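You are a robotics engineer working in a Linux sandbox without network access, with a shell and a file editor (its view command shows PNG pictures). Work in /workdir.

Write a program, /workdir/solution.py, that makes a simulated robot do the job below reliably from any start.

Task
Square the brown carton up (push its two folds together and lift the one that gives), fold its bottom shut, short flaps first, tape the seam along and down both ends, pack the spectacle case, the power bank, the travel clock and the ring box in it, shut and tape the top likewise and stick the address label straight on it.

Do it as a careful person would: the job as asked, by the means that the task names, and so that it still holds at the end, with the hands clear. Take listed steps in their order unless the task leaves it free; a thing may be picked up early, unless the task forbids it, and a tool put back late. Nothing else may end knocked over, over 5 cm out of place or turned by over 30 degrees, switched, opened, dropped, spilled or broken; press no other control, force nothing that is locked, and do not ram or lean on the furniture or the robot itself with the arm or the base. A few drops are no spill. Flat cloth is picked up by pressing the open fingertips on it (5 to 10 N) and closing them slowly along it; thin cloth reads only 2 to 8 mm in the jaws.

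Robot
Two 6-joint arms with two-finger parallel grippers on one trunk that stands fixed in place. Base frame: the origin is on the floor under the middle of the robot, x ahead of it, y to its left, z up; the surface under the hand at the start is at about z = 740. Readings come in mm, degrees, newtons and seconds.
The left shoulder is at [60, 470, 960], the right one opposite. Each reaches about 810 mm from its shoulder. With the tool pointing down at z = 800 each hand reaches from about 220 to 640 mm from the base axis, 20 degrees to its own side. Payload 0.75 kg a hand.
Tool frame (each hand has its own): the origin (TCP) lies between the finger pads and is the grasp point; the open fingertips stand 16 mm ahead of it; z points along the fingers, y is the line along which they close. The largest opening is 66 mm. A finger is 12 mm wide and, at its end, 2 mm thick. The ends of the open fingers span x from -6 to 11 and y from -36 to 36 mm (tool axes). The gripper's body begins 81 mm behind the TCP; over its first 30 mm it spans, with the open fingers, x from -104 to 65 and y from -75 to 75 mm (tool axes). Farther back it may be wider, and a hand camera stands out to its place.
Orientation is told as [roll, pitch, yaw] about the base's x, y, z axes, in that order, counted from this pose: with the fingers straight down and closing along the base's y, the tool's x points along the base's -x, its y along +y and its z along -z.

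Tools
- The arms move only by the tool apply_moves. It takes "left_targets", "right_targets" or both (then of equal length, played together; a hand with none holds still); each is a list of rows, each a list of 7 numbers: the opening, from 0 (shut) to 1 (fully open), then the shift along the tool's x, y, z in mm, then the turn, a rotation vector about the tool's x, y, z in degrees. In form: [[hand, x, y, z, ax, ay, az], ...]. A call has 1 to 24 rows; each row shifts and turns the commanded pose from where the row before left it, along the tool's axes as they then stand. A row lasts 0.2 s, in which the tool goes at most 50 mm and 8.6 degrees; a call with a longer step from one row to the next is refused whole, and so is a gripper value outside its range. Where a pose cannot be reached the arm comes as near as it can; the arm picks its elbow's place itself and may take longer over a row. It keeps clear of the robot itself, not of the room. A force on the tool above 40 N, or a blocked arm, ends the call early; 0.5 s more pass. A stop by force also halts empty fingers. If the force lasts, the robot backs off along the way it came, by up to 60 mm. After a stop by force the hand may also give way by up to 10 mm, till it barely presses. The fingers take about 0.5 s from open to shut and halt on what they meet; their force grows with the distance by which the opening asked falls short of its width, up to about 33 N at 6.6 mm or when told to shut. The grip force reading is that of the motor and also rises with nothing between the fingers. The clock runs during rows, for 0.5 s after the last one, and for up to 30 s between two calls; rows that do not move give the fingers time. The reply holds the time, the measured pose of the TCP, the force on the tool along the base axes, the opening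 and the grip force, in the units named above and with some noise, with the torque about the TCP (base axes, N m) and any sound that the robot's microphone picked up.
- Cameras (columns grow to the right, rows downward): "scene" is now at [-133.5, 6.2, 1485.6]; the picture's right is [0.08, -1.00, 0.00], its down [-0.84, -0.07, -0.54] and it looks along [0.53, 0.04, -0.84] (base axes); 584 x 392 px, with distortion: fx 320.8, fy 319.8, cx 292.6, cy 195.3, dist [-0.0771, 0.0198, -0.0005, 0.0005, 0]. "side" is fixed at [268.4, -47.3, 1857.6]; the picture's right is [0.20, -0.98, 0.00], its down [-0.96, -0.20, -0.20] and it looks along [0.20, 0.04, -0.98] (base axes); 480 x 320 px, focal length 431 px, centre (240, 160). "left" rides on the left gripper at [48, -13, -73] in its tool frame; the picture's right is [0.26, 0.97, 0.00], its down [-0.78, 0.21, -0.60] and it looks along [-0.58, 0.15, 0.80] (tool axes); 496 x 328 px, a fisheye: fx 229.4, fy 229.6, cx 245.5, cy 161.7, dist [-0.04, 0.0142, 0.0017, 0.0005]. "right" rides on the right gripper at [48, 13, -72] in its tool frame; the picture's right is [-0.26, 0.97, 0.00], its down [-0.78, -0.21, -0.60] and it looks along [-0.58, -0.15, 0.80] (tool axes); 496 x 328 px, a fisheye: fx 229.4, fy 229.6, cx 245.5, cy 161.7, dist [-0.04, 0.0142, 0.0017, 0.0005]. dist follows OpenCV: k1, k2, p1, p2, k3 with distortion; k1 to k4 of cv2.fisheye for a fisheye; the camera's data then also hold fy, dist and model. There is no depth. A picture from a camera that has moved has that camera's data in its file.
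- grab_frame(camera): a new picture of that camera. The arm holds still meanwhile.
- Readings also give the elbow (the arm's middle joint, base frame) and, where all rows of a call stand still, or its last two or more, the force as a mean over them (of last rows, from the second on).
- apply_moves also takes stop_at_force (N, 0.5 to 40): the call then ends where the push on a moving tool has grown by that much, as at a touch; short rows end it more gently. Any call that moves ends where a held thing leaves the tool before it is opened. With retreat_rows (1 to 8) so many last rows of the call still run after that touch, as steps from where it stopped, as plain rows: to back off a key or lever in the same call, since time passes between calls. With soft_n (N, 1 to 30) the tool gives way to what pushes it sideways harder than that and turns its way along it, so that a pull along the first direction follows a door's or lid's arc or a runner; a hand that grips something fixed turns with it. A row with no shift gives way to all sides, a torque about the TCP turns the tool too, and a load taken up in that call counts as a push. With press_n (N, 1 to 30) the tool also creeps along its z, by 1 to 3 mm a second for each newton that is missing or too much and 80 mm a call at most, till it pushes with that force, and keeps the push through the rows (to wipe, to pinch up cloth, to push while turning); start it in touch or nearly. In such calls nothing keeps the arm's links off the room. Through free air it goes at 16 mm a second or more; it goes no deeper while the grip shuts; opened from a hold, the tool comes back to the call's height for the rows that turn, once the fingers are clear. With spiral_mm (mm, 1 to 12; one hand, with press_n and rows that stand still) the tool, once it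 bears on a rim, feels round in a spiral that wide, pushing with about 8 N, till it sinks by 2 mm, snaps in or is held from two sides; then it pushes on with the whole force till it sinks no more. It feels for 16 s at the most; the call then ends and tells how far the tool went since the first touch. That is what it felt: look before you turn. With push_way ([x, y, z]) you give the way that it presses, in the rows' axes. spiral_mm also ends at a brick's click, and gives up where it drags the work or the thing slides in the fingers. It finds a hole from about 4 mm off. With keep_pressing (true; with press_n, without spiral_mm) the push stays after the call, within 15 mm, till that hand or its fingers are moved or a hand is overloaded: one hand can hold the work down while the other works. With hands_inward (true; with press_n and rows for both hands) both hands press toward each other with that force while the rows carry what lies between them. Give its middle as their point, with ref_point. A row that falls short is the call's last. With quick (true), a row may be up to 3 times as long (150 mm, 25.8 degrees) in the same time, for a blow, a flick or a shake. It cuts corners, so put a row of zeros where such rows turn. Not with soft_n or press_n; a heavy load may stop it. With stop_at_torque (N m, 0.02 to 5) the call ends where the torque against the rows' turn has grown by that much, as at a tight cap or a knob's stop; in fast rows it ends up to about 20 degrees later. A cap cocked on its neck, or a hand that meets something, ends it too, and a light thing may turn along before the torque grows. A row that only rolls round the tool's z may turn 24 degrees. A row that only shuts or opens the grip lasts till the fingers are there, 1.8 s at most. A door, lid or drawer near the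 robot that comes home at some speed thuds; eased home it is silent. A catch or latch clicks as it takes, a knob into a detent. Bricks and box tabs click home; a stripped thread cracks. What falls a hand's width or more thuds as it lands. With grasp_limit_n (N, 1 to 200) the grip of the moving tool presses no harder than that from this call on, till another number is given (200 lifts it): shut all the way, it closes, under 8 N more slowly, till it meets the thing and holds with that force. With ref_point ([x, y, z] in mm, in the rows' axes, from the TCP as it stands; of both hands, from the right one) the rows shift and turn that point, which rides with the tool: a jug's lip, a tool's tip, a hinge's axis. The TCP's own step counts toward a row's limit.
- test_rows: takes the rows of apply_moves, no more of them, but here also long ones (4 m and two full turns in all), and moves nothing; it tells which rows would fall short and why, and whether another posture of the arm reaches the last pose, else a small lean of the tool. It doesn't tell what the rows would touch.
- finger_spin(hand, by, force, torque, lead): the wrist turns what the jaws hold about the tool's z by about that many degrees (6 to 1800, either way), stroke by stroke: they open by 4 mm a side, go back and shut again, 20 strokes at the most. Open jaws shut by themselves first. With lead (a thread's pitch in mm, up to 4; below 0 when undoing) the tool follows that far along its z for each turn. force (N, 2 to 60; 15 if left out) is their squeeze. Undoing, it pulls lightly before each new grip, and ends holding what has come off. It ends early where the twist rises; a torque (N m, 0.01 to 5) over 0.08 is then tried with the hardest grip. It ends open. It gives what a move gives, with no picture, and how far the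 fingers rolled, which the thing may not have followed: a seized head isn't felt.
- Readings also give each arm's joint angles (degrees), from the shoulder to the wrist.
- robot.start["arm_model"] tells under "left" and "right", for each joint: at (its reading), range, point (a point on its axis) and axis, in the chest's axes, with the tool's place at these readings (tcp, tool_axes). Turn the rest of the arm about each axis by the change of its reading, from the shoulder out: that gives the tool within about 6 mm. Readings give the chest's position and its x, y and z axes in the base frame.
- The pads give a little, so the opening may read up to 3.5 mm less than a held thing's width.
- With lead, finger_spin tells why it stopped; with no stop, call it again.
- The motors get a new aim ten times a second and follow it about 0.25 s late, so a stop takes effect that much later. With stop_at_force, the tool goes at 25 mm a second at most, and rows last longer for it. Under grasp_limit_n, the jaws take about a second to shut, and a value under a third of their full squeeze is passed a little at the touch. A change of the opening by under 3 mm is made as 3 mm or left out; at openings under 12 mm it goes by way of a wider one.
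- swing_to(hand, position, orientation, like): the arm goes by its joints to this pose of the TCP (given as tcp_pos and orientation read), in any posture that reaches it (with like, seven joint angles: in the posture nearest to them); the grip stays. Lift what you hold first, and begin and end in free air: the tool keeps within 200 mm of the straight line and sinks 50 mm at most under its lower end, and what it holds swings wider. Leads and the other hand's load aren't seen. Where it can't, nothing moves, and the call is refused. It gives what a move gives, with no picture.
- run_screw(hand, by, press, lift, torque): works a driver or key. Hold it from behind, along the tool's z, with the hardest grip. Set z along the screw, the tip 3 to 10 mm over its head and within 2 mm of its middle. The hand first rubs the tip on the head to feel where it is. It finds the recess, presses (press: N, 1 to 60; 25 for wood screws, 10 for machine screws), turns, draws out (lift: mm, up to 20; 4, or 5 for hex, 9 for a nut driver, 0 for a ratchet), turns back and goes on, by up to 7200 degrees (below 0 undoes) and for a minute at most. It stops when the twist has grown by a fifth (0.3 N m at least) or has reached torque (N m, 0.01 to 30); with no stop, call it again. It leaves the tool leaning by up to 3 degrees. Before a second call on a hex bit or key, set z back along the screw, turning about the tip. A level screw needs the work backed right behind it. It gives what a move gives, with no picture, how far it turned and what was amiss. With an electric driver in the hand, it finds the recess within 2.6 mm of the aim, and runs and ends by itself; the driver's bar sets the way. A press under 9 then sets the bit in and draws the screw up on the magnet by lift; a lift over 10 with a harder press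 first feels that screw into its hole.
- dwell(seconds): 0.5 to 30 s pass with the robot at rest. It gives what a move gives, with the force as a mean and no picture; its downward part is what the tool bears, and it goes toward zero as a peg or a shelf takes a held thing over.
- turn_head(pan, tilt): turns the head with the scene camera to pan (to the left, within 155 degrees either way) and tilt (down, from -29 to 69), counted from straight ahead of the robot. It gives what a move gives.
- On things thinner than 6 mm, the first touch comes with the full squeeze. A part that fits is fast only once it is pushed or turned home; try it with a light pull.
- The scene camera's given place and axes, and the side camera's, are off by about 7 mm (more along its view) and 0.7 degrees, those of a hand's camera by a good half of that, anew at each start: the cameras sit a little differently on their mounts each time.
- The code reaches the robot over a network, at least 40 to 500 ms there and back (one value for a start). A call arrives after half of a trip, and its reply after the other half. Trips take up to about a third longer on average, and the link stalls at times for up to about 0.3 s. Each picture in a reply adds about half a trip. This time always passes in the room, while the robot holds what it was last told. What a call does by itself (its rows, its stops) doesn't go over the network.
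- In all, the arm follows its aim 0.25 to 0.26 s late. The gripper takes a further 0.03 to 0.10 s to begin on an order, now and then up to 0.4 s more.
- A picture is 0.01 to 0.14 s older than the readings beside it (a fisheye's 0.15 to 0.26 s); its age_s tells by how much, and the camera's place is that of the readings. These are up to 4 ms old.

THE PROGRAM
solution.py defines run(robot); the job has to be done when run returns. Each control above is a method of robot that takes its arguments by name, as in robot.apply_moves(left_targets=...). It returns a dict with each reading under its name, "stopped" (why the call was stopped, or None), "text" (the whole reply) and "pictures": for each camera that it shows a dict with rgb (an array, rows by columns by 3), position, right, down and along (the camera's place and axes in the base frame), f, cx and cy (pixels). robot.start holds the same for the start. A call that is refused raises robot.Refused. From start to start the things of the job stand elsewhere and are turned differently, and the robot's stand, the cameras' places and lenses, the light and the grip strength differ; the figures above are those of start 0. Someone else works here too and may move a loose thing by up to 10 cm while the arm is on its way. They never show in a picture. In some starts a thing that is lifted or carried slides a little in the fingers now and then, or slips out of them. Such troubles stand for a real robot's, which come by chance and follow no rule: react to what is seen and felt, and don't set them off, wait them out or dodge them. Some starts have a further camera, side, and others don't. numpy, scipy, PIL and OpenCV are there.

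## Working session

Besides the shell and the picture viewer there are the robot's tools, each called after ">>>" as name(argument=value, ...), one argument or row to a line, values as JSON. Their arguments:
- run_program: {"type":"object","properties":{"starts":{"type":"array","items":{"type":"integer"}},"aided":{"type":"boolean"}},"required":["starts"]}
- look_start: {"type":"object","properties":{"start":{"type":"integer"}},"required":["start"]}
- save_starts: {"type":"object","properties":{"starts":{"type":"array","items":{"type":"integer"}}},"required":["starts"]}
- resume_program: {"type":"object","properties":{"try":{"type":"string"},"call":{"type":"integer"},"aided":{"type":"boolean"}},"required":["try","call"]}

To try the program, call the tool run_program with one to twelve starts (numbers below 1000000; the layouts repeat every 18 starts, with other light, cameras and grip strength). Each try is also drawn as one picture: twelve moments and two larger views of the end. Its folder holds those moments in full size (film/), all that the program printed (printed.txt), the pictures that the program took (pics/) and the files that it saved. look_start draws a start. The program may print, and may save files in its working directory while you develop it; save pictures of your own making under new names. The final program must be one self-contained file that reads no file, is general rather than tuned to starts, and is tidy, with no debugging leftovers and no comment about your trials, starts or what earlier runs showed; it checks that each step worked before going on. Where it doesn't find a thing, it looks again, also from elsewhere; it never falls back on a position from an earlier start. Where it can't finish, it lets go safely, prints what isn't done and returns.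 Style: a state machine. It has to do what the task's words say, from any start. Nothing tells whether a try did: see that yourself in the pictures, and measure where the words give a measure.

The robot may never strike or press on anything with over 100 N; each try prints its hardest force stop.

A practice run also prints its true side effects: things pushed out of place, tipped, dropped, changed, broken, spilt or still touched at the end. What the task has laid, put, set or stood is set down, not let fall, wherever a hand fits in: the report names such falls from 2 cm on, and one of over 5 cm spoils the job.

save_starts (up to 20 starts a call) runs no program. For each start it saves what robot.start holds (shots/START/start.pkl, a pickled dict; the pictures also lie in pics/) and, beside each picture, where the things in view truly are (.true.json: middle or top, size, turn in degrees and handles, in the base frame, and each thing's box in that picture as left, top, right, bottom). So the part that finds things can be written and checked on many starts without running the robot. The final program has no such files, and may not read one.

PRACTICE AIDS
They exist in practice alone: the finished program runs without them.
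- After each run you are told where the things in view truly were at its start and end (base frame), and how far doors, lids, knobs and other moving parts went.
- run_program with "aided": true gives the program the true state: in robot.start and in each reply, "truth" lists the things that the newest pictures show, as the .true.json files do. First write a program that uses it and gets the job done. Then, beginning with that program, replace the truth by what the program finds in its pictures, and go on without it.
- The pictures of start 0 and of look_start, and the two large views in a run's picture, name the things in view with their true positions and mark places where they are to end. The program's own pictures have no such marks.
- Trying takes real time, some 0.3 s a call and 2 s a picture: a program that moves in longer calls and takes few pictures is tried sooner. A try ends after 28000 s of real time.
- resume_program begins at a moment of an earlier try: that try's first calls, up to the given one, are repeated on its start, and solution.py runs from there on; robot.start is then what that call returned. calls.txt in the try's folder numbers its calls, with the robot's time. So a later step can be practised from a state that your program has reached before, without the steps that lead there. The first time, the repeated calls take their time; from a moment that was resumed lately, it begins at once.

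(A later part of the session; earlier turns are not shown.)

```bash
cd /workdir && cat src/kin.py src/cam.py src/see.py
```

```text
import math
import re
import cv2
import numpy as np
from scipy.optimize import least_squares
from scipy.spatial.transform import Rotation

X, Y, Z = np.eye(3)
DOWN = np.diag([-1.0, 1.0, -1.0])
SIDE = {"left": 1.0, "right": -1.0}


def vec(*v):
    return np.array(v, float)


def unit(v):
    return np.asarray(v, float) / max(np.linalg.norm(v), 1e-12)


def rot(axis, degrees):
    return cv2.Rodrigues(unit(axis) * math.radians(degrees))[0]


def rotvec(R):
    return np.degrees(Rotation.from_matrix(R).as_rotvec())


def from_rotvec(v):
    return cv2.Rodrigues(np.radians(np.asarray(v, float)))[0]


def pose(p, R=None):
    T = np.eye(4)
    T[:3, 3] = p
    if R is not None:
        T[:3, :3] = R
    return T


def inv(T):
    return pose(-T[:3, :3].T @ T[:3, 3], T[:3, :3].T)


def apply(T, p):
    return np.asarray(p, float) @ T[:3, :3].T + T[:3, 3]


def from_rpy(rpy):
    return rot(Z, rpy[2]) @ rot(Y, rpy[1]) @ rot(X, rpy[0]) @ DOWN


def to_rpy(R):
    return Rotation.from_matrix(R @ DOWN.T).as_euler("xyz", degrees=True)


def aim(z, y):
    """Tool axes with the fingers along z, closing as nearly along y as can be."""
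    z = unit(z)
    y = unit(np.asarray(y, float) - z * np.dot(y, z))
    return np.column_stack([np.cross(y, z), y, z])


def blend(A, B, s):
    R = A[:3, :3] @ from_rotvec(s * rotvec(A[:3, :3].T @ B[:3, :3]))
    return pose(A[:3, 3] + s * (B[:3, 3] - A[:3, 3]), R)


def distance(A, B):
    """Millimetres between two poses, a degree counting as four."""
    return max(np.linalg.norm(A[:3, 3] - B[:3, 3]), 4 * np.linalg.norm(rotvec(A[:3, :3].T @ B[:3, :3])))


def sincos(degrees):
    return math.sin(math.radians(degrees)), math.cos(math.radians(degrees))


def shifted(T, by):
    return pose(T[:3, 3] + by, T[:3, :3])


def wrap(a, period=360.0):
    return (a + period / 2) % period - period / 2


UPPER, FORE, HAND = vec(59.55, 0, 300.0), 300.0, 199.8
LOW = vec(-175, -104, 2, -175, -105, -175)
HIGH = vec(175, 70, 178, 175, 126, 175)
FLANGE = np.column_stack([-Z, Y, X])


class Kinematics:
    """One arm; joints are waist, shoulder, elbow, forearm roll, wrist pitch, wrist roll."""

    def __init__(self, name, error=(0, 0, 0, 0, 0)):
        self.shoulder = vec(60, 470 * SIDE[name], 960) + error[:3]
        self.tilt = from_rotvec((*error[3:], 0))
        s = -SIDE[name]
        self.sign = vec(s, 1, 1, s, 1, s)

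    def chain(self, q):
        a = np.asarray(q) * self.sign
        R1 = self.tilt @ rot(Z, a[0])
        R2 = R1 @ rot(Y, a[1])
        R3 = R2 @ rot(Y, a[2] - 90)
        R4 = R3 @ rot(X, a[3])
        R5 = R4 @ rot(Y, a[4])
        R6 = R5 @ rot(X, a[5])
        elbow = self.shoulder + R2 @ UPPER
        wrist = elbow + FORE * R3[:, 0]
        points = [self.shoulder, self.shoulder, elbow, wrist, wrist, wrist]
        axes = np.array([R1[:, 2], R1[:, 1], R1[:, 1], R3[:, 0], R4[:, 1], R5[:, 0]]) * self.sign[:, None]
        return pose(wrist + HAND * R6[:, 0], R6 @ FLANGE), points, axes

    def fk(self, q):
        return self.chain(q)[0]

    def jacobian(self, q):
        T, points, axes = self.chain(q)
        return np.vstack([np.cross(axes, T[:3, 3] - np.array(points)).T, axes.T])

    def effort(self, q, loads):
        """The joint torques that bear the arm itself and these forces, given with their places on the tool."""
        T, points, axes = self.chain(q)
        acting = [(apply(T, (-5, 0, -110)), 8.3 * Z, 6), ((points[2] + points[3]) / 2, 8.8 * Z, 3),
                  ((points[1] + points[2]) / 2, 7.8 * Z, 2)] + [(apply(T, p), force, 6) for p, force in loads]
        return sum((np.cross(p - np.array(points), force) * axes).sum(1) * (np.arange(6) < joints)
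                   for p, force, joints in acting) / 1000

    def ik(self, T, near):
        """The elbow-up joints nearest to near, and by how many mm the wrist is out of reach."""
        w = (T[:3, 3] - HAND * T[:3, 2] - self.shoulder) @ self.tilt
        a0 = math.degrees(math.atan2(w[1], w[0]))
        r, L = math.hypot(w[0], w[1]), np.linalg.norm(UPPER)
        d = math.hypot(r, w[2])
        short = max(0.0, d - (L + FORE - 3))
        d -= short
        lift = math.atan2(w[2], r) + math.acos(np.clip((L * L + d * d - FORE ** 2) / (2 * L * d), -1, 1))
        inner = math.acos(np.clip((L * L + FORE ** 2 - d * d) / (2 * L * FORE), -1, 1))
        lean = math.degrees(math.atan2(UPPER[0], UPPER[2]))
        a1 = 90 - math.degrees(lift) - lean
        a2 = 180 - math.degrees(inner) + lean
        M = (self.tilt @ rot(Z, a0) @ rot(Y, a1 + a2 - 90)).T @ T[:3, :3] @ FLANGE.T
        a4 = math.degrees(math.acos(np.clip(M[0, 0], -1, 1)))
        a3 = math.degrees(math.atan2(M[1, 0], -M[2, 0]))
        a5 = math.degrees(math.atan2(M[0, 1], M[0, 2]))
        options = [vec(a0, a1, a2, a3, a4, a5), vec(a0, a1, a2, a3 + 180, -a4, a5 + 180)]
        options = [near + wrap(o * self.sign - near) for o in options]
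        return min(options, key=lambda o: np.abs(o - near).sum()), short

    def lifted(self, q, up, back):
        """These joints with the wrist raised and drawn toward the shoulder."""
        T, joints, _ = self.chain(q)
        out = unit((joints[3] - self.shoulder) * vec(1, 1, 0))
        raised = self.ik(shifted(T, up * Z - back * out), q)[0]
        return np.r_[raised[:2], max(raised[2], 30), q[3:]]

    def room(self, q, T):
        """How far, in degrees or mm, these joints are from a limit, full stretch or a straight wrist."""
        reach = np.linalg.norm(UPPER) + FORE - np.linalg.norm(T[:3, 3] - HAND * T[:3, 2] - self.shoulder)
        return min(reach, abs(q[4]), *(q - LOW), *(HIGH - q))

    def follow(self, q, path):
        """The least room on the way through these poses, starting from the joints q."""
        least = self.room(q, path[0])
        for A, B in zip(path, path[1:]):
            for T in (blend(A, B, s) for s in np.linspace(0, 1, 2 + int(distance(A, B) / 30))[1:]):
                q = self.ik(T, q)[0]
                least = min(least, self.room(q, T))
        return least

    def plan(self, path, near=None):
        """The joints to begin a path with, the wrist bent whichever way suits it, and their least room."""
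        q = wrap(self.ik(path[0], vec(0, 0, 90, 0, 90, 0))[0])
        options = [(o, self.follow(o, path)) for o in (q, wrap(vec(*q[:3], q[3] + 180, -q[4], q[5] + 180)))]
        return max(options, key=lambda o: min(o[1], 12) - (0 if near is None else np.abs(o[0] - near).sum() / 100)
                   + o[1] / 1000)
class Picture:
    """A camera picture with its lens and its place in the base frame."""

    def __init__(self, data):
        self.rgb = np.asarray(data["rgb"])
        axes = np.column_stack([data["right"], data["down"], data["along"]])
        u, _, v = np.linalg.svd(axes)
        self.T = pose(data["position"], u @ v)
        self.focal = vec(data["f"], data.get("fy", data["f"]))
        self.centre = vec(data["cx"], data["cy"])
        self.dist = np.asarray(data.get("dist", np.zeros(5)), float)
        self.fisheye = data.get("model") == "fisheye"
        self.size = vec(self.rgb.shape[1], self.rgb.shape[0])
        self.clear = np.zeros(self.rgb.shape[:2], np.float32)
        self.clear[2:-2, 2:-2] = 1
        if self.fisheye:
            v, u = np.indices(self.clear.shape)
            self.clear[np.hypot(u - self.centre[0], v - self.centre[1]) > 0.485 * self.size[0]] = 0

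    def shows(self, pixels):
        u, v = np.round(np.clip(pixels, 0, self.size - 1)).astype(int).T
        return self.clear[v, u] > 0

    def project(self, points, T=None):
        c = apply(inv(self.T if T is None else T), np.atleast_2d(points))
        k = self.dist
        if self.fisheye:
            r = np.maximum(np.hypot(c[..., 0], c[..., 1]), 1e-9)
            t = np.minimum(np.arctan2(r, c[..., 2]), 1.8)
            t2 = t * t
            xy = c[..., :2] * (t * (1 + t2 * (k[0] + t2 * (k[1] + t2 * (k[2] + t2 * k[3])))) / r)[..., None]
        else:
            x, y = np.moveaxis(np.clip(c[..., :2] / np.maximum(c[..., 2:], 1e-3), -3, 3), -1, 0)
            r2 = x * x + y * y
            g = 1 + r2 * (k[0] + r2 * (k[1] + r2 * k[4]))
            xy = np.stack([x * g + 2 * k[2] * x * y + k[3] * (r2 + 2 * x * x),
                           y * g + k[2] * (r2 + 2 * y * y) + 2 * k[3] * x * y], -1)
        return xy * self.focal + self.centre

    def rays(self, pixels):
        xy = ((np.atleast_2d(pixels) - self.centre) / self.focal).astype(float)
        if self.fisheye:
            d = np.maximum(np.linalg.norm(xy, axis=1), 1e-9)
            t, k = d.copy(), self.dist
            for _ in range(8):
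                t2 = t * t
                t = d / (1 + t2 * (k[0] + t2 * (k[1] + t2 * (k[2] + t2 * k[3]))))
            c = np.column_stack([xy * (np.sin(t) / d)[:, None], np.cos(t)])
        else:
            xy = cv2.undistortPoints(xy[:, None], np.eye(3), self.dist)[:, 0]
            c = np.column_stack([xy, np.ones(len(xy))])
            c /= np.linalg.norm(c, axis=1)[:, None]
        return c @ self.T[:3, :3].T

    def on_level(self, pixels, z):
        d = self.rays(pixels)
        return self.T[:3, 3] + d * ((z - self.T[2, 3]) / np.minimum(d[:, 2], -1e-3))[:, None]
CORNERS = np.array([(x, y, z) for x in (-1, 1) for y in (-1, 1) for z in (-1, 1)], float)
EDGES = [(k, np.insert(vec(a, b), k, 0)) for k in range(3) for a in (-1, 1) for b in (-1, 1)]


def carton_plates(shear=90.0, bottom=(0, 0, 0, 0), top=(0, 0, 0, 0)):
    """The carton as boxes: x along the seam, z toward its top; flaps go front, left, back, right."""
    sn, cs = sincos(shear)
    slant = vec(-cs, sn, 0) * 85
    folds = [-120 * X - slant, 120 * X - slant, 120 * X + slant, -120 * X + slant]
    plates = []
    for i in range(4):
        a, b = folds[i], folds[(i + 1) % 4]
        along, length, height = unit(b - a), np.linalg.norm(b - a) / 2, 47.0 if i % 2 else 50.5
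        wall = pose((a + b) / 2 + 2 * np.cross(along, Z), np.column_stack([along, np.cross(Z, along), Z]))
        plates.append((wall, vec(length, 2, height)))
        for end, angle in ((-1, bottom[i]), (1, top[i])):
            hinge = wall @ pose(end * height * Z, rot(X, -end * angle))
            plates.append((hinge @ pose(end * 43 * Z), vec(length - FLAP_INSET[i % 2], 2, 42.5)))
    return plates


FLAP_INSET = (1.0, 4.0)


def placed(T, boxes):
    return [(T @ F, half) for F, half in boxes]


def depth(boxes, eye, rays):
    """How far each ray goes to the nearest of the boxes."""
    F = np.array([b[0] for b in boxes])
    half = np.array([b[1] for b in boxes])[:, None]
    origin = np.einsum("bi,bij->bj", eye - F[:, :3, 3], F[:, :3, :3])[:, None]
    d = rays @ F[:, :3, :3]
    d = 1 / np.where(np.abs(d) < 1e-9, 1e-9, d)
    near = (-origin * d - half * np.abs(d)).max(2)
    far = (-origin * d + half * np.abs(d)).min(2)
    return np.where((near <= far) & (far > 0), near, np.inf).min(0)


def outline(picture, boxes, spacing=7.0):
    """Points of the boxes' outline: each one's box, place in that box, pixel and outward normal."""
    eye = picture.T[:3, 3]
    owner, local, world, ahead, middle = [], [], [], [], []
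    for i, (F, half) in enumerate(boxes):
        view = apply(inv(F), eye)
        for k, corner in EDGES:
            if np.delete(corner * view > half, k).sum() != 1:
                continue
            count = int(2 * half[k] * picture.focal[0] / np.linalg.norm(view - corner * half) / spacing)
            p = corner * half + np.outer((np.arange(count) + 0.5) * 2 / max(count, 1) - 1, np.eye(3)[k] * half)
            owner += [i] * count
            local.append(p)
            world.append(apply(F, p))
            ahead.append(world[-1] + F[:3, k])
            middle.append(apply(F, p * np.eye(3)[k]))
    local, world, ahead, middle = map(np.vstack, (local, world, ahead, middle))
    if not len(local):
        return np.zeros(0, int), local, local[:, :2], local[:, :2]
    pixel = picture.project(world)
    normal = (picture.project(ahead) - pixel)[:, ::-1] * (1, -1)
    normal /= np.maximum(np.linalg.norm(normal, axis=1), 1e-9)[:, None]
    inward = picture.project(world + 0.05 * (middle - world)) - pixel
    normal *= -np.sign((normal * inward).sum(1))[:, None]
    keep = picture.shows(pixel) & (world[:, 2] > 738)
    for out in (0.15, 2.5):
        keep &= np.isinf(depth(boxes, eye, picture.rays(pixel + out * normal)))
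    return np.array(owner)[keep], local[keep], pixel[keep], normal[keep]


def sample(image, pixels):
    pixels = pixels.astype(np.float32)
    return cv2.remap(image, pixels[..., 0], pixels[..., 1], cv2.INTER_LINEAR, borderMode=cv2.BORDER_REPLICATE)


def find_edges(picture, likeness, pixel, normal, reach):
    """Along each normal, where the thing's colour ends, and how clearly."""
    steps = np.arange(-reach - 5, reach + 5.01, 0.5)
    line = pixel[:, None] + steps[:, None] * normal[:, None]
    beside = (normal[:, ::-1] * (1, -1))[:, None]
    like, colour = (sum(sample(image, line + s * beside) for s in (-2, -1, 0, 1, 2)) / 5
                    for image in (likeness, picture.rgb.astype(np.float32)))
    kernel = np.r_[np.linspace(0.5, 1, 8), 0, -np.linspace(1, 0.5, 8)]
    step = cv2.filter2D(like, -1, kernel[None] / kernel[:8].sum()) * (np.abs(steps) <= reach)
    step *= cv2.erode(sample(picture.clear, line), np.ones((1, 11))) > 0.5
    best = (step * (1 - 0.3 * (steps / (reach + 1)) ** 2)).argmax(1).clip(10, len(steps) - 11)
    rows = np.arange(len(pixel))[:, None]
    near = colour[rows, best[:, None] + np.arange(-6, 7)]
    contrast = near[:, :2].mean(1) - near[:, -2:].mean(1)
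    share = ((near - near[:, -2:].mean(1)[:, None]) @ contrast[..., None])[..., 0]
    share = np.clip(share / np.maximum((contrast ** 2).sum(1), 1)[:, None], -0.1, 1.1)
    return steps[best] + (share.sum(1) - 6.5) * 0.5, step[rows[:, 0], best]


def yellowness(picture):
    c = np.log(cv2.GaussianBlur(picture.rgb.astype(np.float32), (0, 0), 0.7) + 6)
    return c[..., 1] - c[..., 2]


def finger_points(width, side):
    y = width / 2
    return vec(*[(x, side * (y + out), z) for z, xs, outs in (
        (17, (-6, 9), (0, 3)), (-50, (-28, 28), (0, 30)), (-68, (-28, 28), (0, 34))) for x in xs for out in outs])


def hide(picture, points, margin=3):
    """Marks the hull of these points as showing nothing of use."""
    points = np.vstack([points, (points[:, None] + points[None]).reshape(-1, 3) / 2])
    points = points[apply(inv(picture.T), points)[:, 2] > 5]
    if len(points) > 2:
        hull = cv2.convexHull(np.round(picture.project(points)).clip(-3000, 3000).astype(np.int32))
        cv2.fillConvexPoly(picture.clear, hull, 0)
        cv2.polylines(picture.clear, [hull], True, 0, 2 * margin + 1)


def nudge(x):
    return pose(x[:3], from_rotvec(x[3:6]))


class Fit:
    """Fits a model's outline to pictures; model(x) gives its boxes and the cameras' poses, or None for those."""

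    def __init__(self, model, views, start, spread, reaches=(12, 6, 3, 3), extra=lambda x: []):
        self.model, self.views, self.extra = model, views, extra
        self.x, spread = vec(*start), vec(*spread)
        prior = self.x.copy()
        for reach in reaches:
            self.measure(reach)
            base = self.misses(self.x)
            J = np.column_stack([(self.misses(self.x + 0.02 * d) - base) / 0.02 for d in np.diag(spread)])
            step = np.zeros(len(spread))
            for scale in np.geomspace(reach / 2, max(0.5, reach / 8), 6):
                weight = 2 / (1 + ((base + J @ step) / scale) ** 2) / max(1.0, scale) ** 2
                H = J.T @ (J * weight[:, None]) + np.eye(len(spread))
                step = np.linalg.solve(H, (prior - self.x) / spread - J.T @ (weight * base))
            self.x += step * spread
        self.doubt = spread * np.sqrt(np.diag(np.linalg.inv(H)))
        self.errors = self.misses(self.x)
        self.agreed = int((np.abs(self.errors) < 1.2).sum())
        self.share = self.agreed / max(self.expected, 1)

    def measure(self, reach):
        boxes, cameras = self.model(self.x)
        self.marks, self.expected = [], 0
        for i, (picture, likeness) in enumerate(self.views):
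            picture.T = picture.T if cameras is None else cameras[i]
            owner, local, pixel, normal = outline(picture, boxes, 7.0 if picture.fisheye else 4.0)
            offset, step = find_edges(picture, likeness, pixel, normal, reach) if len(owner) else (owner, owner)
            keep = step > 0.35
            self.expected += (step != 0).sum()
            self.marks.append((owner[keep], local[keep], (pixel + offset[:, None] * normal)[keep], normal[keep]))

    def misses(self, x):
        boxes, cameras = self.model(x)
        frames = np.array([F for F, _ in boxes])
        misses = [self.extra(x)]
        for i, (owner, local, pixel, normal) in enumerate(self.marks):
            points = np.einsum("nij,nj->ni", frames[owner, :3, :3], local) + frames[owner, :3, 3]
            seen = self.views[i][0].project(points, None if cameras is None else cameras[i])
            misses.append(((seen - pixel) * normal).sum(1))
        return np.concatenate(misses)


def search(view, boxes, centre, reach, turn, step=8.0):
    """The shift in x and y and the turn about centre that lay the boxes' outline best on a picture."""
    picture, likeness = view
    owner, local, pixel, normal = outline(picture, boxes, 6.0)
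    if not len(owner):
        return np.zeros(3)
    eye, frames = picture.T[:3, 3], np.array([F for F, _ in boxes])
    world = np.einsum("nij,nj->ni", frames[owner, :3, :3], local) + frames[owner, :3, 3]
    far = np.linalg.norm(world - eye, axis=1)[:, None]
    margin = step * picture.focal[0] / far
    sides = np.array([eye + far * picture.rays(pixel + s * margin * normal) for s in (-1, 1)]) - centre
    line = np.arange(-(reach // step), reach // step + 1) * step
    shifts = np.array([(x, y, 0) for x in line for y in line if math.hypot(x, y) <= reach])
    best = []
    for angle in np.linspace(-turn, turn, 1 + 2 * int(turn / 5)):
        pixels = picture.project(centre + (sides @ rot(Z, angle).T)[:, None] + shifts[:, None])
        step_up = sample(likeness, pixels[0]) - sample(likeness, pixels[1])
        shown = sample(picture.clear, pixels[0]) * sample(picture.clear, pixels[1])
        score = (step_up * shown).mean(1) - np.linalg.norm(shifts, axis=1) / 2000 - abs(angle) / 1000
        best.append((score.max(), *shifts[score.argmax(), :2], angle))
    return vec(*max(best)[1:])
```

```bash
cd /workdir && cat src/arm.py
```

```text
GIVE = vec(0.38, 0.187, 0.105, 0.6, 0.55, 2.0)
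PLAY = vec(0.15, 0.55, 0.24, 0.09, 0.16, 0.17)
RUB = vec(0.08, 0.068, 0.037, 0.1, 0.1, 0.2)
OPENING = 66.0
TICK = 0.2
PARK = vec(5, -8, 92)
REST = vec(-10, -20, 80, 0, 90, 0)
HAND_POINTS = np.array([(x, y * side, z) for side in (-1, 1) for x, y, z in (
    (0, 35, 16), (-28, 55, -50), (26, 55, -50), (-25, 75, -81), (25, 75, -81), (-25, 75, -105), (25, 75, -105),
    (65, 25, -73), (65, 25, -95), (-104, 25, -95), (-104, 25, -145), (-28, 28, -200), (28, 28, -200))], float)


class Failed(Exception):
    """A step did not work out."""


class Arm:
    """One arm in true coordinates: its commands allow for the joints' offsets, sag and friction."""

    def __init__(self, name, reply):
        self.name = name
        self.kin = self.nominal = Kinematics(name)
        self.offset, self.mount = np.zeros(6), np.eye(4)
        self.read(reply)
        self.grip = round(self.width / OPENING, 2)
        self.push = np.zeros(3)
        self.carry()
        self.anchor()

    def read(self, reply):
        n = self.name
        self.sensed = pose(reply[n + "_tcp_pos"], from_rpy(reply[n + "_orientation"]))
        self.angles = np.delete(reply[n + "_joint angles"], 2)
        self.q = self.angles + self.offset
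        self.T = self.kin.fk(self.q) @ inv(self.nominal.fk(self.angles)) @ self.sensed
        self.width = reply[n + "_width"]
        self.force = vec(*reply.get(n + "_mean force", reply[n + "_contact_force"]))

    def carry(self, weight=0.0, middle=(0, 0, 0), held=(), contact=(0, 0, 16)):
        """Notes what the hand holds: its weight and middle, its parts' corners and where it touches the work."""
        self.weight, self.middle, self.held, self.contact = weight, vec(*middle), list(held), vec(*contact)

    def anchor(self, command=None):
        """Starts anew from a known command, or from the likely one where a stop has changed it."""
        self.sure = command is not None
        sag = GIVE * self.kin.effort(self.q, [(self.middle, self.weight * Z)])
        self.command = command.copy() if self.sure else self.nominal.fk(self.angles + sag)
        self.goal, self.q_goal, self.still = self.T.copy(), self.q.copy(), 0
        self.load, self.trim, self.lead = np.zeros(3), np.zeros(6), np.zeros(6)
        self.bent = self.nominal.ik(self.command, self.angles)[0] + self.offset

    def adjust(self, errors):
        """Takes over the errors of the six joints, of the camera's mount and of the arm's base."""
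        change = errors[:6] - self.offset
        self.offset, self.mount, self.kin = errors[:6], nudge(errors[6:12]), Kinematics(self.name, errors[12:17])
        self.q, self.q_goal, self.bent = self.q + change, self.q_goal + change, self.bent + change
        self.T, self.goal = self.kin.fk(self.q), self.kin.fk(self.q_goal)

    def lag(self):
        return self.goal[:3, 3] - self.T[:3, 3]

    def row(self, goal, grip):
        if goal.ndim == 1:
            q, short, goal = goal, 0, self.kin.fk(goal)
        else:
            q, short = self.kin.ik(goal, self.q_goal)
        if (short > 1 or (q < LOW).any() or (q > HIGH).any()) and not self.__dict__.get('warned'): print('LIMIT', self.name, q, round(short))
        self.warned = short > 1 or (q < LOW).any() or (q > HIGH).any()
        change = self.push - self.load
        self.load = self.load + change * min(1.0, 5.0 / max(np.linalg.norm(change), 1e-9))
        torque = self.kin.effort(q, [(self.middle, self.weight * Z), (self.contact, self.load)])
        bent, band = q + GIVE * torque + self.trim, PLAY + RUB * np.abs(torque)
        self.still = self.still + 1 if np.abs(bent - self.bent).max() < 1e-3 else 0
        self.lead = np.clip(self.lead + 6 * (bent - self.bent) / band, -1, 1) * (self.still < 2)
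        self.goal, self.q_goal, self.bent, self.grip = goal, q, bent, grip
        step = inv(self.command) @ self.nominal.fk(bent + self.lead * band - self.offset)
        shift, turn = step[:3, 3], rotvec(step[:3, :3])
        scale = min(1.0, 49.5 / max(np.linalg.norm(shift), 1e-9), 8.5 / max(np.linalg.norm(turn), 1e-9))
        self.command = self.command @ pose(shift * scale, from_rotvec(turn * scale))
        return [float(v) for v in (grip, *(shift * scale), *(turn * scale))]

    def correct(self):
        self.trim += np.clip(0.7 * (self.q_goal - self.kin.ik(self.T, self.q)[0]), -1, 1)


class Body:
    """Both arms and the cameras."""

    def __init__(self, robot):
        self.robot = robot
        self.arms = {name: Arm(name, robot.start) for name in SIDE}
        self.left, self.right = self.arms["left"], self.arms["right"]
        self.head, self.card = np.eye(4), {}
        self.obstacles = {"deck": (pose((0, 0, 800)), vec(180, 700, 33))}

    def update(self, reply):
        for arm in self.arms.values():
            arm.read(reply)
        return reply

    def wait(self, seconds):
        self.update(self.robot.dwell(seconds=seconds))

    def look(self, camera):
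        """A new picture, with the camera's corrected place and the arms blanked out."""
        if camera in self.arms:
            self.wait(0.5)
        picture = Picture(self.robot.grab_frame(camera=camera)["pictures"][camera])
        picture.camera, picture.given = camera, picture.T
        if camera in self.arms:
            arm = self.arms[camera]
            picture.angles = arm.angles
            picture.given = inv(arm.nominal.fk(arm.angles)) @ picture.T
            picture.T = arm.kin.fk(arm.q) @ picture.given @ arm.mount
        else:
            picture.T = picture.T @ self.head
        for arm in self.arms.values():
            T, joints, _ = arm.kin.chain(arm.q)
            for side in (-1, 1):
                hide(picture, apply(T, finger_points(arm.width, side)), 7 if arm.name == camera else 3)
            for part in arm.held:
                hide(picture, apply(T, part))
            if arm.name != camera:
                hide(picture, apply(T, HAND_POINTS[HAND_POINTS[:, 2] < -60]))
                for a, b in (joints[1:3], joints[2:4]):
                    for p in np.linspace(a, b, 5):
                        hide(picture, p + 42 * CORNERS)
        return picture

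    def play(self, steps, knocks=1, **options):
        """Runs lists of (pose, grip) for one arm or both; False where a stop that was asked for ended them."""
        count = max(len(s) for s in steps.values())
        steps = {name: s + s[-1:] * (count - len(s)) for name, s in steps.items()}
        for first in range(0, count, 24):
            rows = {name + "_targets": [self.arms[name].row(*step) for step in s[first:first + 24]]
                    for name, s in steps.items()}
            reply = self.update(self.robot.apply_moves(**rows, **options))
            if not reply["stopped"]:
                continue
            print("stopped:", reply["stopped"][:110])
            row = re.search(r"row (\d+)", reply["stopped"])
            done = min(first + (int(row.group(1)) if row else 1), count) - 1
            rest = {name: steps[name][done:] if name in steps else [(arm.goal, arm.grip)]
                    for name, arm in self.arms.items()}
            for arm in self.arms.values():
                arm.anchor()
            if "stop_at_force" in options:
                return False
            return self.resume(rest, knocks)
        return True

    def resume(self, steps, knocks):
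        """Goes on gently after a knock that has left the hands close to their way."""
        for name, rest in steps.items():
            arm, (goal, grip) = self.arms[name], rest[0]
            goal = arm.kin.fk(goal) if goal.ndim == 1 else goal
            if not knocks or distance(arm.T, goal) > 30:
                self.left.push = self.right.push = np.zeros(3)
                raise Failed("an arm was stopped")
            steps[name] = [(blend(arm.T, goal, s), grip) for s in np.linspace(0, 1, 12)] + rest + rest[-1:] * 2
        return self.play(steps, knocks - 1)

    def opening(self, name, grip):
        return grip.get(name) if isinstance(grip, dict) else self.arms[name].grip if grip is None else grip

    def move(self, speed=120.0, turn=30.0, rest=2, grip=None, settle=0, **paths):
        """Moves the named arms together through their poses."""
        options = {k: paths.pop(k) for k in list(paths) if k not in SIDE}
        paths = {n: [self.arms[n].goal] + (list(p) if isinstance(p, list) else [p]) for n, p in paths.items()}
        legs = max(len(p) for p in paths.values())
        paths = {n: p + p[-1:] * (legs - len(p)) for n, p in paths.items()}
        times = [0.0]
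        for i in range(1, legs):
            times.append(times[-1] + max(1e-3, *(max(
                np.linalg.norm(p[i][:3, 3] - p[i - 1][:3, 3]) / speed,
                np.linalg.norm(rotvec(p[i - 1][:3, :3].T @ p[i][:3, :3])) / turn) for p in paths.values())))
        count = int(math.ceil(times[-1] / TICK))
        where = np.interp(np.arange(1, count + 1) / count * times[-1], times, np.arange(legs))
        steps = {}
        for n, p in paths.items():
            g = self.opening(n, grip)
            poses = [blend(p[min(int(w), legs - 2)], p[min(int(w), legs - 2) + 1], w - min(int(w), legs - 2))
                     for w in where]
            steps[n] = [(T, g) for T in poses + poses[-1:] * rest]
        done = self.play(steps, **options)
        if done and settle:
            self.settle(*paths, within=settle)
        return done

    def travel(self, rate=50.0, grip=None, settle=0, **paths):
        """Takes the named arms to where their paths begin, in postures that suit the whole paths."""
        routes = {}
        for n, path in paths.items():
            arm = self.arms[n]
            path = path if isinstance(path, list) else [path]
            end, room = (path[0], 90) if path[0].ndim == 1 else arm.kin.plan(path, arm.q_goal)
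            if room < 4: print('ROOM', n, room, end)
            routes[n] = self.route(arm, end)
            arm.trim[:] = 0
        for leg in range(3):
            for n, route in routes.items():
                if route[leg][4] * self.arms[n].q_goal[4] < 0:
                    self.swing(n, route[leg])
            self.joints({n: route[leg] for n, route in routes.items()}, rate, grip)
        if settle:
            self.settle(*paths, within=settle)

    def route(self, arm, end):
        """The shortest of some joint paths by two waypoints that keeps off the obstacles."""
        start, checked = arm.q_goal, {}
        tips = [(arm.kin.fk(q), self.clearance(arm, q)) for q in (start, end)]

        def waypoints(q):
            lifted = [arm.kin.lifted(q, up, back) for up in (50, 110, 200) for back in (0, 90)]
            return [q] + lifted + [np.r_[PARK, q[3:]]]

        def spare(a, b):
            key = a.tobytes() + b.tobytes()
            if key not in checked:
                stages = np.linspace(a, b, 2 + int(np.abs((a - b) * vec(3, 3, 2, 1, 1, 1)).max() / 8))
                checked[key] = min(self.clearance(arm, q) + 3 - min(
                    35, *(gap + 0.25 * distance(T, arm.kin.fk(q)) for T, gap in tips)) for q in stages)
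            return checked[key]

        ways = [(a, b, end) for a in waypoints(start) for b in waypoints(end)]
        ways = ways if start[4] * end[4] > 0 else [(w[0], w[1], end) for w in ways if (w[0][:3] == w[1][:3]).all()]
        ways.sort(key=lambda w: sum(np.abs((a - b) * vec(2, 2, 1.6, 1, 1, 1)).max() + 10 * (a != b).any()
                                    for a, b in zip((start,) + w, w)))
        for way in ways:
            if all(spare(a, b) >= 0 for a, b in ((start, way[0]), way[1:], way[:2])):
                return way
        way = max(ways, key=lambda w: min(spare(a, b) for a, b in zip((start,) + w, w)))
        print('TIGHT', arm.name, [round(spare(a, b)) for a, b in zip((start,) + way, way)])
        return way

    def rate(self, name, path, ignore=("carton",)):
        """The least room that an arm has on a path, from its joints' limits and from obstacles."""
        arm = self.arms[name]
        q, room = arm.kin.plan(path)
        for T in path if room > 0 else ():
            q = arm.kin.ik(T, q)[0]
            room = min(room, self.clearance(arm, q, ignore) + 5)
        return room

    def clearance(self, arm, q, ignore=()):
        """The least distance from an arm with these joints to the things it has to keep off."""
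        T, joints, _ = arm.kin.chain(q)
        forearm = np.linspace(joints[3], joints[2], 6) - 30 * Z
        points = np.vstack([apply(T, np.vstack([HAND_POINTS, *arm.held])), forearm])
        gaps = [np.linalg.norm(np.maximum(np.abs((points - F[:3, 3]) @ F[:3, :3]) - half, 0), axis=1).min()
                for key, (F, half) in self.obstacles.items() if key not in ignore]
        return min(gaps + [points[:, 2].min() - 740])

    def joints(self, ends, rate=50.0, grip=None):
        sweep = max(np.abs((q - self.arms[n].q_goal) * vec(2, 2, 1.6, 1, 1, 1)).max() for n, q in ends.items())
        turn = max(np.abs(q - self.arms[n].q_goal).sum() for n, q in ends.items())
        if sweep < 1:
            return
        shares = np.linspace(0, 1, int(math.ceil(max(sweep * 1.3, turn * 0.9) / rate / TICK)) + 2)[1:]
        steps = {}
        for n, q in ends.items():
            arm = self.arms[n]
            stages = [arm.q_goal + s * (q - arm.q_goal) for s in shares]
            steps[n] = [(s, self.opening(n, grip)) for s in stages + stages[-1:] * 2]
        self.play(steps)
        for n, q in ends.items():
            if np.abs(self.arms[n].q - q).max() > 6:
                print('POSTURE', n, self.arms[n].q, q)
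                self.swing(n, q)

    def swing(self, name, q):
        arm = self.arms[name]
        aimed = q + GIVE * arm.kin.effort(q, [(arm.middle, arm.weight * Z)]) - arm.offset
        T = arm.nominal.fk(aimed)
        reply = self.update(self.robot.swing_to(hand=name, position=T[:3, 3].tolist(),
                                                orientation=to_rpy(T[:3, :3]).tolist(),
                                                like=np.insert(aimed, 2, 0).tolist()))
        if reply["stopped"] or np.abs(arm.q - q).max() > 6:
            for each in self.arms.values():
                each.anchor()
            raise Failed("the %s arm did not reach its posture" % name)
        arm.anchor(T)
        arm.goal, arm.q_goal = arm.kin.fk(q), q.copy()

    def withdraw(self, *names):
        """Takes arms out of the way and out of the scene camera's view."""
        names = names or SIDE
        self.travel(**{name: REST for name in names})
        for name in names:
            if not self.arms[name].sure:
                self.swing(name, REST)

    def settle(self, *names, within=1.5):
        for _ in range(4):
            off = [self.arms[n] for n in names if np.linalg.norm(self.arms[n].lag()) > within]
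            if not off:
                return
            for arm in off:
                arm.correct()
            self.play({arm.name: [(arm.goal, arm.grip)] * 3 for arm in off})

    def bear(self, most, **ways):
        """Pushes the harder along these ways, up to a force, the more the hands fall short of their poses."""
        for _ in range(4):
            short = {n: self.arms[n].lag() @ way for n, way in ways.items()}
            if max(short.values()) < 2:
                return
            for n, way in ways.items():
                self.arms[n].push = self.arms[n].push + way * np.clip(0.7 * short[n], 0, most - self.arms[n].push @ way)
            self.move(rest=3, **{n: self.arms[n].goal for n in ways})

    def jaws(self, name, grip, rows=3, **options):
        self.play({name: [(self.arms[name].goal, grip)] * rows}, **options)
        return self.arms[name].width
```

```bash
cd /workdir && cat src/cal.py src/carton.py src/square.py src/carry.py src/dbg.py src/e27.py src/e28.py
```

```text
TABLE = 740.0
LOOKOUTS = [(93, 16, 114, -84, 60, -117), (84, 46, 67, -54, 105, -15), (78, 43, 54, -21, 88, 78),
            (31, 20, 108, 85, 26, 136), (29, 39, 73, 57, 80, 89), (18, 41, 67, 44, 104, -38)]
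FINGER_CORNER = vec(8.5, 34, 16)
PLAN = np.stack(np.meshgrid(np.arange(150, 900, 3.0), np.arange(-650, 650, 3.0), indexing="ij"), -1)


def from_above(picture, image, z):
    """An image of that picture laid out on the grid PLAN at this height."""
    pixels = picture.project(np.dstack([PLAN, np.full(PLAN.shape[:2], z)]))
    return sample(image, pixels), sample(picture.clear, pixels) > 0.99


def patches(mask):
    """The connected patches of a mask on PLAN, the largest first, each as its points."""
    count, labels = cv2.connectedComponents(cv2.morphologyEx(mask.astype(np.uint8), cv2.MORPH_OPEN, np.ones((3, 3))))
    return sorted((PLAN[labels == i] for i in range(1, count)), key=len, reverse=True)


def rectangle(points):
    """The middle, length, width and heading of the least rectangle round some points."""
    middle, (a, b), angle = cv2.minAreaRect(points.astype(np.float32))
    return vec(*middle), max(a, b), min(a, b), angle + 90 * (b > a)


def lying(x, y, heading, shear):
    """The frame of the carton as it lies on its front wall; heading is the way its top points."""
    return pose((x, y, TABLE + 4 + 85 * sincos(shear)[0]), rot(Z, heading) @ np.column_stack([Y, Z, X]))


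def card_view(body, picture):
    return picture, np.clip((yellowness(picture) - body.card[picture.camera] + 0.18) / 0.11, 0, 1)


def card_level(picture, frame):
    """The yellowness of the flat carton in this picture."""
    pixels = picture.project(apply(frame, [(x, 6, z) for x in range(-150, 151, 30) for z in range(-90, 91, 30)]))
    return sample(yellowness(picture), pixels[None])[0][picture.shows(pixels)]


def find_flat(body):
    """Where the flat carton lies, as x, y and heading, and the picture that shows it."""
    picture = body.look("scene")
    yellow, shown = from_above(picture, yellowness(picture), TABLE + 8)
    wood = np.median(yellow[shown & (np.abs(PLAN - (500, 0)) < (220, 500)).all(2)])
    for points in patches(shown & (yellow > wood + 0.1) & (yellow < wood + 0.4))[:3]:
        middle, length, width, angle = rectangle(points)
        if abs(length - 410) < 50 and abs(width - 272) < 50:
            start = vec(*middle, wrap(angle - 90, 180))
            body.card["scene"] = np.median(card_level(picture, lying(*start, 2)))
            fit = Fit(lambda x: (placed(lying(*x, 2), carton_plates(2)), None), [card_view(body, picture)],
                      start, (20, 20, 5))
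            if fit.share > 0.6:
                return fit.x, picture
    raise Failed("the flat carton is not in sight")


def fingertip(pictures, side):
    """The pixel of a fingertip's corner, which stays dark in all pictures of its hand's camera."""
    first, corner = pictures[0], FINGER_CORNER * (1, side, 1)
    expected, beyond = first.project([corner, corner + (2, 0, 4)], first.given)
    grid = expected + np.stack(np.meshgrid(*[np.arange(-25, 25, 0.25)] * 2), -1)
    patch = sample(np.max([p.rgb[..., 0] for p in pictures], axis=0).astype(np.float32), grid)
    dark = grid[patch <= np.percentile(patch, (3, 60)) @ (0.7, 0.3) + 0.5]
    ahead = dark @ unit(beyond - expected)
    return dark[ahead > ahead.max() - 0.5].mean(0)


def calibrate(body):
    """Finds the arms' and the cameras' errors from views of the flat carton and of the fingertips."""
    start, scene = find_flat(body)
    pictures = {name: [] for name in SIDE}
    for name, own in pictures.items():
        for q in LOOKOUTS:
            body.travel(**{name: vec(*q)})
            own.append(body.look(name))
        body.withdraw(name)
        body.card[name] = np.percentile(np.concatenate([card_level(p, lying(*start, 2)) for p in own]), 55)
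    if np.abs(find_flat(body)[0] - start).max() > 2:
        raise Failed("the carton was moved meanwhile")
    plates, first = carton_plates(2), {"left": 9, "right": 26}
    tips = {name: [fingertip(own, side) for side in (-1, 1)] for name, own in pictures.items()}

    def model(x):
        cameras = [scene.given @ nudge(x[3:9])]
        for name, own in pictures.items():
            errors = x[first[name]:]
            kin = Kinematics(name, errors[12:17])
            cameras += [kin.fk(p.angles + errors[:6]) @ p.given @ nudge(errors[6:12]) for p in own]
        return placed(shifted(lying(*x[:3], 2), 0.7 * Z), plates), cameras

    def tip_misses(x):
        return np.tile([own[0].project(FINGER_CORNER * [(1, -1, 1), (1, 1, 1)],
                                       own[0].given @ nudge(x[first[name] + 6:])) - tips[name]
                        for name, own in pictures.items()], 15).ravel()

    arm_spread = [0.7, 0.4, 0.4, 2, 2, 2.5, 4, 4, 5, 0.3, 0.3, 0.3, 1, 1, 1, 0.15, 0.15]
    fit = Fit(model, [card_view(body, p) for p in [scene] + pictures["left"] + pictures["right"]],
              np.r_[start, np.zeros(40)], [20, 20, 3, 7, 7, 10, 0.7, 0.7, 0.7] + 2 * arm_spread,
              (32, 32, 20, 12, 6, 3, 3), tip_misses)
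    print('cal', round(fit.share, 2), np.median(np.abs(fit.errors)).round(2))
    if fit.share < 0.6:
        raise Failed("the views of the carton do not agree")
    body.head = nudge(fit.x[3:9])
    for name, arm in body.arms.items():
        arm.adjust(fit.x[first[name]:])
    return fit.x[:3]
LYING, INVERTED, UPRIGHT = "lying", "inverted", "upright"


class Carton:
    """The carton as last seen: place, yaw, the angle of its folds and those of the four upper flaps."""

    def __init__(self, stance, x, y, yaw, shear=90.0, *flaps):
        self.stance, self.x = stance, vec(x, y, yaw, shear, *(flaps or (0, 0, 0, 0)))
        self.yaw, self.shear, self.flaps = yaw, shear, self.x[4:]
        if stance == LYING:
            self.frame = lying(x, y, yaw, shear)
        else:
            self.frame = pose((x, y, TABLE + (136.0 if stance == INVERTED else 52.5)), rot(Z, yaw))
        self.middle = self.frame[:3, 3]
        self.rim = self.frame @ pose(50.5 * Z)

    def boxes(self):
        return placed(self.frame, carton_plates(self.shear, [90 * (self.stance == UPRIGHT)] * 4, self.flaps))

    def with_flaps(self, long, short):
        return Carton(self.stance, *self.x[:4], long, short, long, short)

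    def bounds(self):
        """One box round all of it."""
        points = apply(inv(self.frame), np.vstack([apply(F, half * CORNERS) for F, half in self.boxes()]))
        low, high = points.min(0), points.max(0)
        return self.frame @ pose((low + high) / 2), (high - low) / 2


def see_carton(body, guess, shear=3.0, flaps=1.0, cameras=("scene",), reach=110):
    """The carton as the cameras show it near a guess; shear and flaps say how unsure those angles are."""
    views = [card_view(body, body.look(camera)) for camera in cameras]
    fits = []
    for change in (0,) if shear < 10 else (0, -0.8 * shear, 0.8 * shear):
        start = guess.x + np.r_[0, 0, 0, change, np.zeros(4)]
        start[3] = max(start[3], 2.0)
        start[:3] += search(views[0], Carton(guess.stance, *start).boxes(), guess.middle, reach, reach / 4)
        fits.append(Fit(lambda x: (Carton(guess.stance, *x).boxes(), None), views, start,
                        [15, 15, 5, shear] + [flaps] * 4, (8, 5, 3, 3)))
    fit = max(fits, key=lambda f: f.share)
    print('   see', guess.stance, fit.x.round(1), 'share %.2f n%d' % (fit.share, fit.agreed), fit.doubt[:4].round(1))
    if fit.share < 0.5:
        raise Failed("the carton is not where it should be")
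    carton = Carton(guess.stance, *fit.x)
    body.obstacles["carton"] = carton.bounds()
    return carton


def hand(place, z, y, point=(0, 0, 16)):
    """The tool pose that has this point of the hand at a place."""
    R = aim(z, y)
    return pose(np.asarray(place, float) - R @ vec(*point), R)


def slope(azimuth, dip):
    return rot(Z, azimuth) @ rot(Y, dip) @ X
class Squaring:
    """The hands' poses for opening the lying carton, in a frame at the foot of its left fold."""

    STOP, PAD = (-6, 0, 16), (0, -33, 16)

    def __init__(self, body, carton, shift=0.0):
        fold = apply(carton.frame, (120 + 85 * sincos(carton.shear)[1], 0, 0))
        self.frame, self.yaw = pose((*fold[:2], TABLE), rot(Z, carton.yaw)), carton.yaw
        self.body, self.first, self.shift = body, max(carton.shear, 2.0), shift
        self.across, self.flat = self.frame[:3, 1], carton.shear < CRACKED

    def slide(self, angle):
        return float(np.interp(angle, (max(45, self.first + 3), 92), (0, self.shift)))

    def left(self, angle, out=0.0, up=0.0):
        dip = np.interp(angle, (40, 60, 92), (78, 66, 42))
        up += 14.5 * sincos(dip)[1] + min(9.0, self.slide(angle) / 2)
        way = -90 - 0.7 * min(self.yaw, 0)
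        return self.frame @ hand((0, 4 + out - self.slide(angle), up), slope(way, dip), slope(way + 90, 0), self.STOP)

    def right(self, angle, out=0.0, up=0.0):
        sn, cs = sincos(angle)
        corner = vec(0, -240 - 170 * cs - 4 * sn, 4 + 170 * sn - 4 * cs)
        dip = 75 if self.flat else np.interp(angle, (91.9, 92, 135), (63, 72, 74))
        tip = corner + (0 if self.flat else 17) * slope(90, max(dip, angle))
        return self.frame @ hand(tip + (0, -out - self.slide(angle), up), slope(90, dip), Y, self.PAD)

    def carton(self, angle, slide):
        middle = apply(self.frame, (0, -120 - 85 * sincos(angle)[1] - slide, 0))
        return Carton(LYING, *middle[:2], self.yaw, angle)

    def hover(self):
        body, first = self.body, self.first
        body.left.carry(contact=self.STOP)
        body.right.carry(contact=self.PAD)
        angles = (first, 74) if self.flat else (first, 92, 135)
        body.travel(grip={"left": 0, "right": 1}, left=[self.left(first, 0, 70)] + [self.left(a) for a in angles[:2]],
                    right=[self.right(first, 12, 60)] + [self.right(a) for a in angles])

    def seize(self):
        body, first = self.body, self.first
        body.move(left=self.left(first, 0, 10), right=self.right(first, 12, 10), speed=60, settle=2.5)
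        body.move(left=self.left(first), right=self.right(first, 12), speed=7)
        body.left.push = -8 * Z
        body.move(left=self.left(first), right=self.right(first), speed=25)

    def squeeze(self, angle, force, rest=2):
        """Pushes the two folds together with this force while the right one goes to this angle."""
        left, right = self.body.left, self.body.right
        sn, cs = sincos(angle)
        right.push = force * self.frame[:3, :3] @ unit(vec(0, 240 + 170 * cs, -170 * sn))
        if self.slide(angle):
            left.push = -(right.push @ self.across + 1) * self.across
        else:
            left.push = -0.7 * (right.push @ self.across) * self.across - 8 * Z
        self.body.move(left=self.left(angle), right=self.right(angle), speed=40, rest=rest)


CRACKED = 11.0


def crack(body, way, rep):
    """Pushes the flat carton's folds together and lifts the right one until the creases keep it ajar."""
    way.seize()
    for angle, force in ((way.first, 8), (way.first + 1, 18), (12, 18), (20, 16), (30, 13), (45, 10), (60, 8), (74, 7)):
        way.squeeze(angle, force); rep(angle)
    body.wait(5)
    for angle, force in ((55, 4), (35, 2), (22, 0)):
        way.squeeze(angle, force, 0)
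    body.left.push = body.right.push = np.zeros(3)
    body.move(left=[way.left(22, 3, 10), way.left(22, 10, 70)], right=[way.right(22, 20), way.right(22, 20, 60)])
    return way.carton(19, 0)


def bend(body, way, rep):
    """Raises the folds, shifts the carton off the things beside it and bends it on until it stays square."""
    left, right = body.left, body.right
    way.seize(); rep('at')
    for angle in np.linspace(way.first, 91, 7):
        way.squeeze(angle, np.interp(angle, (20, 70), (10, 6)), 2 * (angle < 45)); rep(angle)
    right.push, left.push = 5 * way.across - 19 * Z, -3 * way.across
    body.move(left=left.goal, right=way.right(92), turn=15, rest=3); rep('press')
    left.push = np.zeros(3)
    body.move(left=[way.left(92, 20, 30), way.left(92, 50, 200)])
    body.obstacles["carton"] = way.carton(92, way.shift).bounds()
    body.withdraw("left"); rep('off')
    for angle in (100, 110, 120, 130, 136):
        right.push = np.interp(angle, (100, 130), (18, 7)) * (0.3 * way.across - Z)
        body.move(right=way.right(angle), speed=40, rest=2 * (angle > 135)); rep(angle)
    body.wait(15); rep('held')
    right.push = 2 * way.across - 5 * Z
    body.move(right=[way.right(angle) for angle in (120, 105)], speed=50, rest=0)
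    right.push = np.zeros(3)
    body.move(right=[way.right(90, 0, 3), way.right(80, 10, 8), way.right(80, 20, 80)], speed=40); rep('free')
    return way.carton(83, way.shift)
BENCH = (400.0, -55.0, 148.0)


def pinch(frame, side, end, lean, across, flip, back=0.0):
    """A hand on the short flap at one side and end of the carton, leaning in the flap's plane."""
    sn, cs = sincos(lean)
    way = vec(0, sn, -end * cs)
    return frame @ hand(vec(122 * side, across, 97 * end) - back * way, way, flip * X)


def plan_carry(body, frames, end):
    """The best way for each hand to pinch a short flap and follow it through these frames, and its room."""
    paths, rooms = {}, []
    for name, side in SIDE.items():
        options = []
        for lean in (0, -15, 15, -24, -32, 30, -42):
            for flip in (1, -1):
                grasp = (side, end, lean, -0.6 * lean, flip)
                path = [pinch(frames[0], *grasp, 62)] + [pinch(F, *grasp) for F in frames]
                path.append(shifted(path[-1], 50 * Z))
                options.append((min(body.rate(name, path), 25) - abs(lean) / 10, path, lean, flip))
        room, paths[name], *rest = max(options, key=lambda option: option[0])
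        rooms.append((round(room), *rest))
    return paths, rooms


def stand_frames(carton, place):
    """The lying carton's way up onto its top flaps at a place."""
    start = carton.frame
    frames = [start, shifted(start, 30 * Z)]
    for share, rise in ((0.2, 66), (0.4, 86), (0.6, 92), (0.8, 84), (1.0, 62), (1.0, 46)):
        middle = carton.middle[:2] + min(1.0, 1.5 * share) * (vec(*place[:2]) - carton.middle[:2])
        heading = carton.yaw + share ** 2 * (place[2] - 90 - carton.yaw)
        frames.append(pose((*middle, TABLE + 89 + rise), rot(Z, heading) @ rot(Y, 90 * share) @ np.column_stack([Y, Z, X])))
    return frames


def slide_frames(carton, place):
    """The standing carton's way to another place, just above the table."""
    start = carton.frame if carton.stance == UPRIGHT else carton.frame
    goal = pose((*place[:2], start[2, 3]), rot(Z, place[2]))
    return [start] + [shifted(blend(start, goal, share), 15 * Z) for share in (0, 0.33, 0.67, 1)] + [shifted(goal, -Z)]
import pickle, glob, os, json
np.set_printoptions(precision=1, suppress=True, linewidth=200)
class Spy:
    def __init__(s, robot):
        s.r = robot; s.start = robot.start; s.Refused = robot.Refused; s.n = 0; s.t = robot.start['t']
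        s.truth = robot.start.get('truth'); s.log = []; s.pics = []
    def __getattr__(s, k):
        f = getattr(s.r, k)
        def g(**a):
            r = f(**a); s.n += 1; s.t = r.get('t', s.t); s.truth = r.get('truth', s.truth); s.last = r
            for line in r['text'].split('\n'):
                if any(w in line.split(':')[0] for w in ('sound', 'hear', 'micro', 'note')): print('   !!', s.n, line)
            s.log.append((s.n, k, a, {x: v for x, v in r.items() if x not in ('pictures', 'truth')} | {n: dict(command=m.command, goal=m.q_goal - m.offset, lead=m.lead, load=m.load, trim=m.trim.copy()) for n, m in s.b.arms.items()})); pickle.dump(s.log[-1], open('log.pkl', 'ab'))
            if k == 'grab_frame': s.pics.append((s.n, a['camera'], r['pictures'][a['camera']], s.truth))
            return r
        return g
def T_(spy, name):
    for t in spy.truth or []:
        if t['name'] == name or t['name'] == 'brown carton ' + name: return t
def save(b, name, **extra):
    spy = b.robot
    b.update(spy.dwell(seconds=0.5))
    pickle.dump(dict(t=spy.t, n=spy.n, arms={n:{k:v for k,v in a.__dict__.items() if k not in('kin','nominal')}|{'kin_':a.kin.__dict__} for n,a in b.arms.items()}, body={k:v for k,v in b.__dict__.items() if k not in('robot','arms','left','right')}, extra=extra, name=name, tcp=spy.last['right_tcp_pos']), open('ck_%s_%d.pkl' % (name, spy.n), 'wb'))
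    print('== checkpoint', name, 'call', spy.n)
def begin(robot):
    spy = Spy(robot); b = spy.b = Body(spy)
    if spy.t > 0:
        best = None
        for f in sorted(glob.glob('/workdir/runs/*/ck_*.pkl'), reverse=True):
            try: c = pickle.load(open(f, 'rb'))
            except Exception: continue
            d = abs(c['t'] - spy.t) + np.linalg.norm(np.subtract(c['tcp'], robot.start['right_tcp_pos']))
            if d < 14 and (best is None or d < best[0] - .3): best = (d, f, c)
        assert best, 'NO CHECKPOINT at %g' % spy.t
        d, f, c = best
        [a.__dict__.update(c['arms'][n]) for n,a in b.arms.items()]; [(setattr(a,'kin',Kinematics(n)),a.kin.__dict__.update(a.kin_)) for n,a in b.arms.items()]; b.__dict__.update(c['body']); [setattr(a,'sure',True) for a in b.arms.values() if 'sure' not in c['arms'][a.name]]; spy.n = c['n']; b.update(robot.start)
        print('resumed', f, round(d, 1)); return b, c['name'], c['extra']
    return b, None, {}
def true_flat(truth):
    t={t['name'][13:]:t for t in truth if t['name'].startswith('brown')}
    yaw=t['inside']['yaw'];return np.r_[vec(*t['inside']['top'][:2])+rot(Z,yaw+90)[:2,:2]@vec(45,-85),yaw+90]
def tr(b):
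    d={t['name'][13:]:t for t in b.robot.truth or [] if t['name'].startswith('brown')};c=T_(b.robot,'brown carton')
    return ' '.join('%g'%d[k]['now'] for k in ('left wall','right wall') if k in d)[:5],c and (np.round(c['centre']).astype(int).tolist(),round(c['yaw']),round(c['tilt']))
def reporter(b,look=(),show=True):
    def rep(s):
        if s in look: b.look('scene')
        if show or s in look: print('#%d'%b.robot.n,s if isinstance(s,str) else round(s),*['%s F%s'%(a.lag().round().astype(int),a.force.round().astype(int)) for a in b.arms.values()],*(tr(b) if s in look else()))
    return rep
def world(b,c):
    if getattr(b.robot.r,'mock',0): b.robot.r.world=c.boxes()
def run(robot):
    b,ck,ex=begin(robot);L,R=b.left,b.right
    c=see_carton(b,Carton(LYING,*ex['flat'],2))
    w=Squaring(b,c);w.hover();see_carton(b,c)
    c=crack(b,w,reporter(b,(12,74),0));world(b,c);b.withdraw()
    c=see_carton(b,c,12);print(tr(b))
    w=Squaring(b,c,130);w.hover();see_carton(b,c)
    c=bend(b,w,reporter(b,('at',92,'off',120,136,'free'),0));world(b,c);b.withdraw()
    c=see_carton(b,c,12);print(tr(b))
    save(b,'square',c=(c.stance,*c.x))
def run(robot):
    b,ck,ex=begin(robot);L,R=b.left,b.right
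    b.obstacles['table']=(pose((500,0,770)),vec(500,700,60))
    b.robot.turn_head(pan=0,tilt=50)
    b.joints({n:REST for n in SIDE})
    for n in SIDE: b.swing(n,REST)
    x=calibrate(b);b.obstacles.pop('table')
    P=lambda s,x,y,z:hand((x,s*y,z),slope(-s*60,75),slope(90-s*60,0))
    b.travel(left=P(1,350,200,900),right=P(-1,350,200,900))
    for p in((350,200,830),(350,200,850),(400,150,850),(480,150,850),(480,150,830),(480,150,900),(440,190,900),(440,230,1000),(300,230,980),(330,150,960)):
        b.move(left=P(1,*p),right=P(-1,*p),speed=50);b.wait(3 if p[2]!=900 else 20)
    b.travel(left=REST,right=REST)
    save(b,'cal',flat=x)
```

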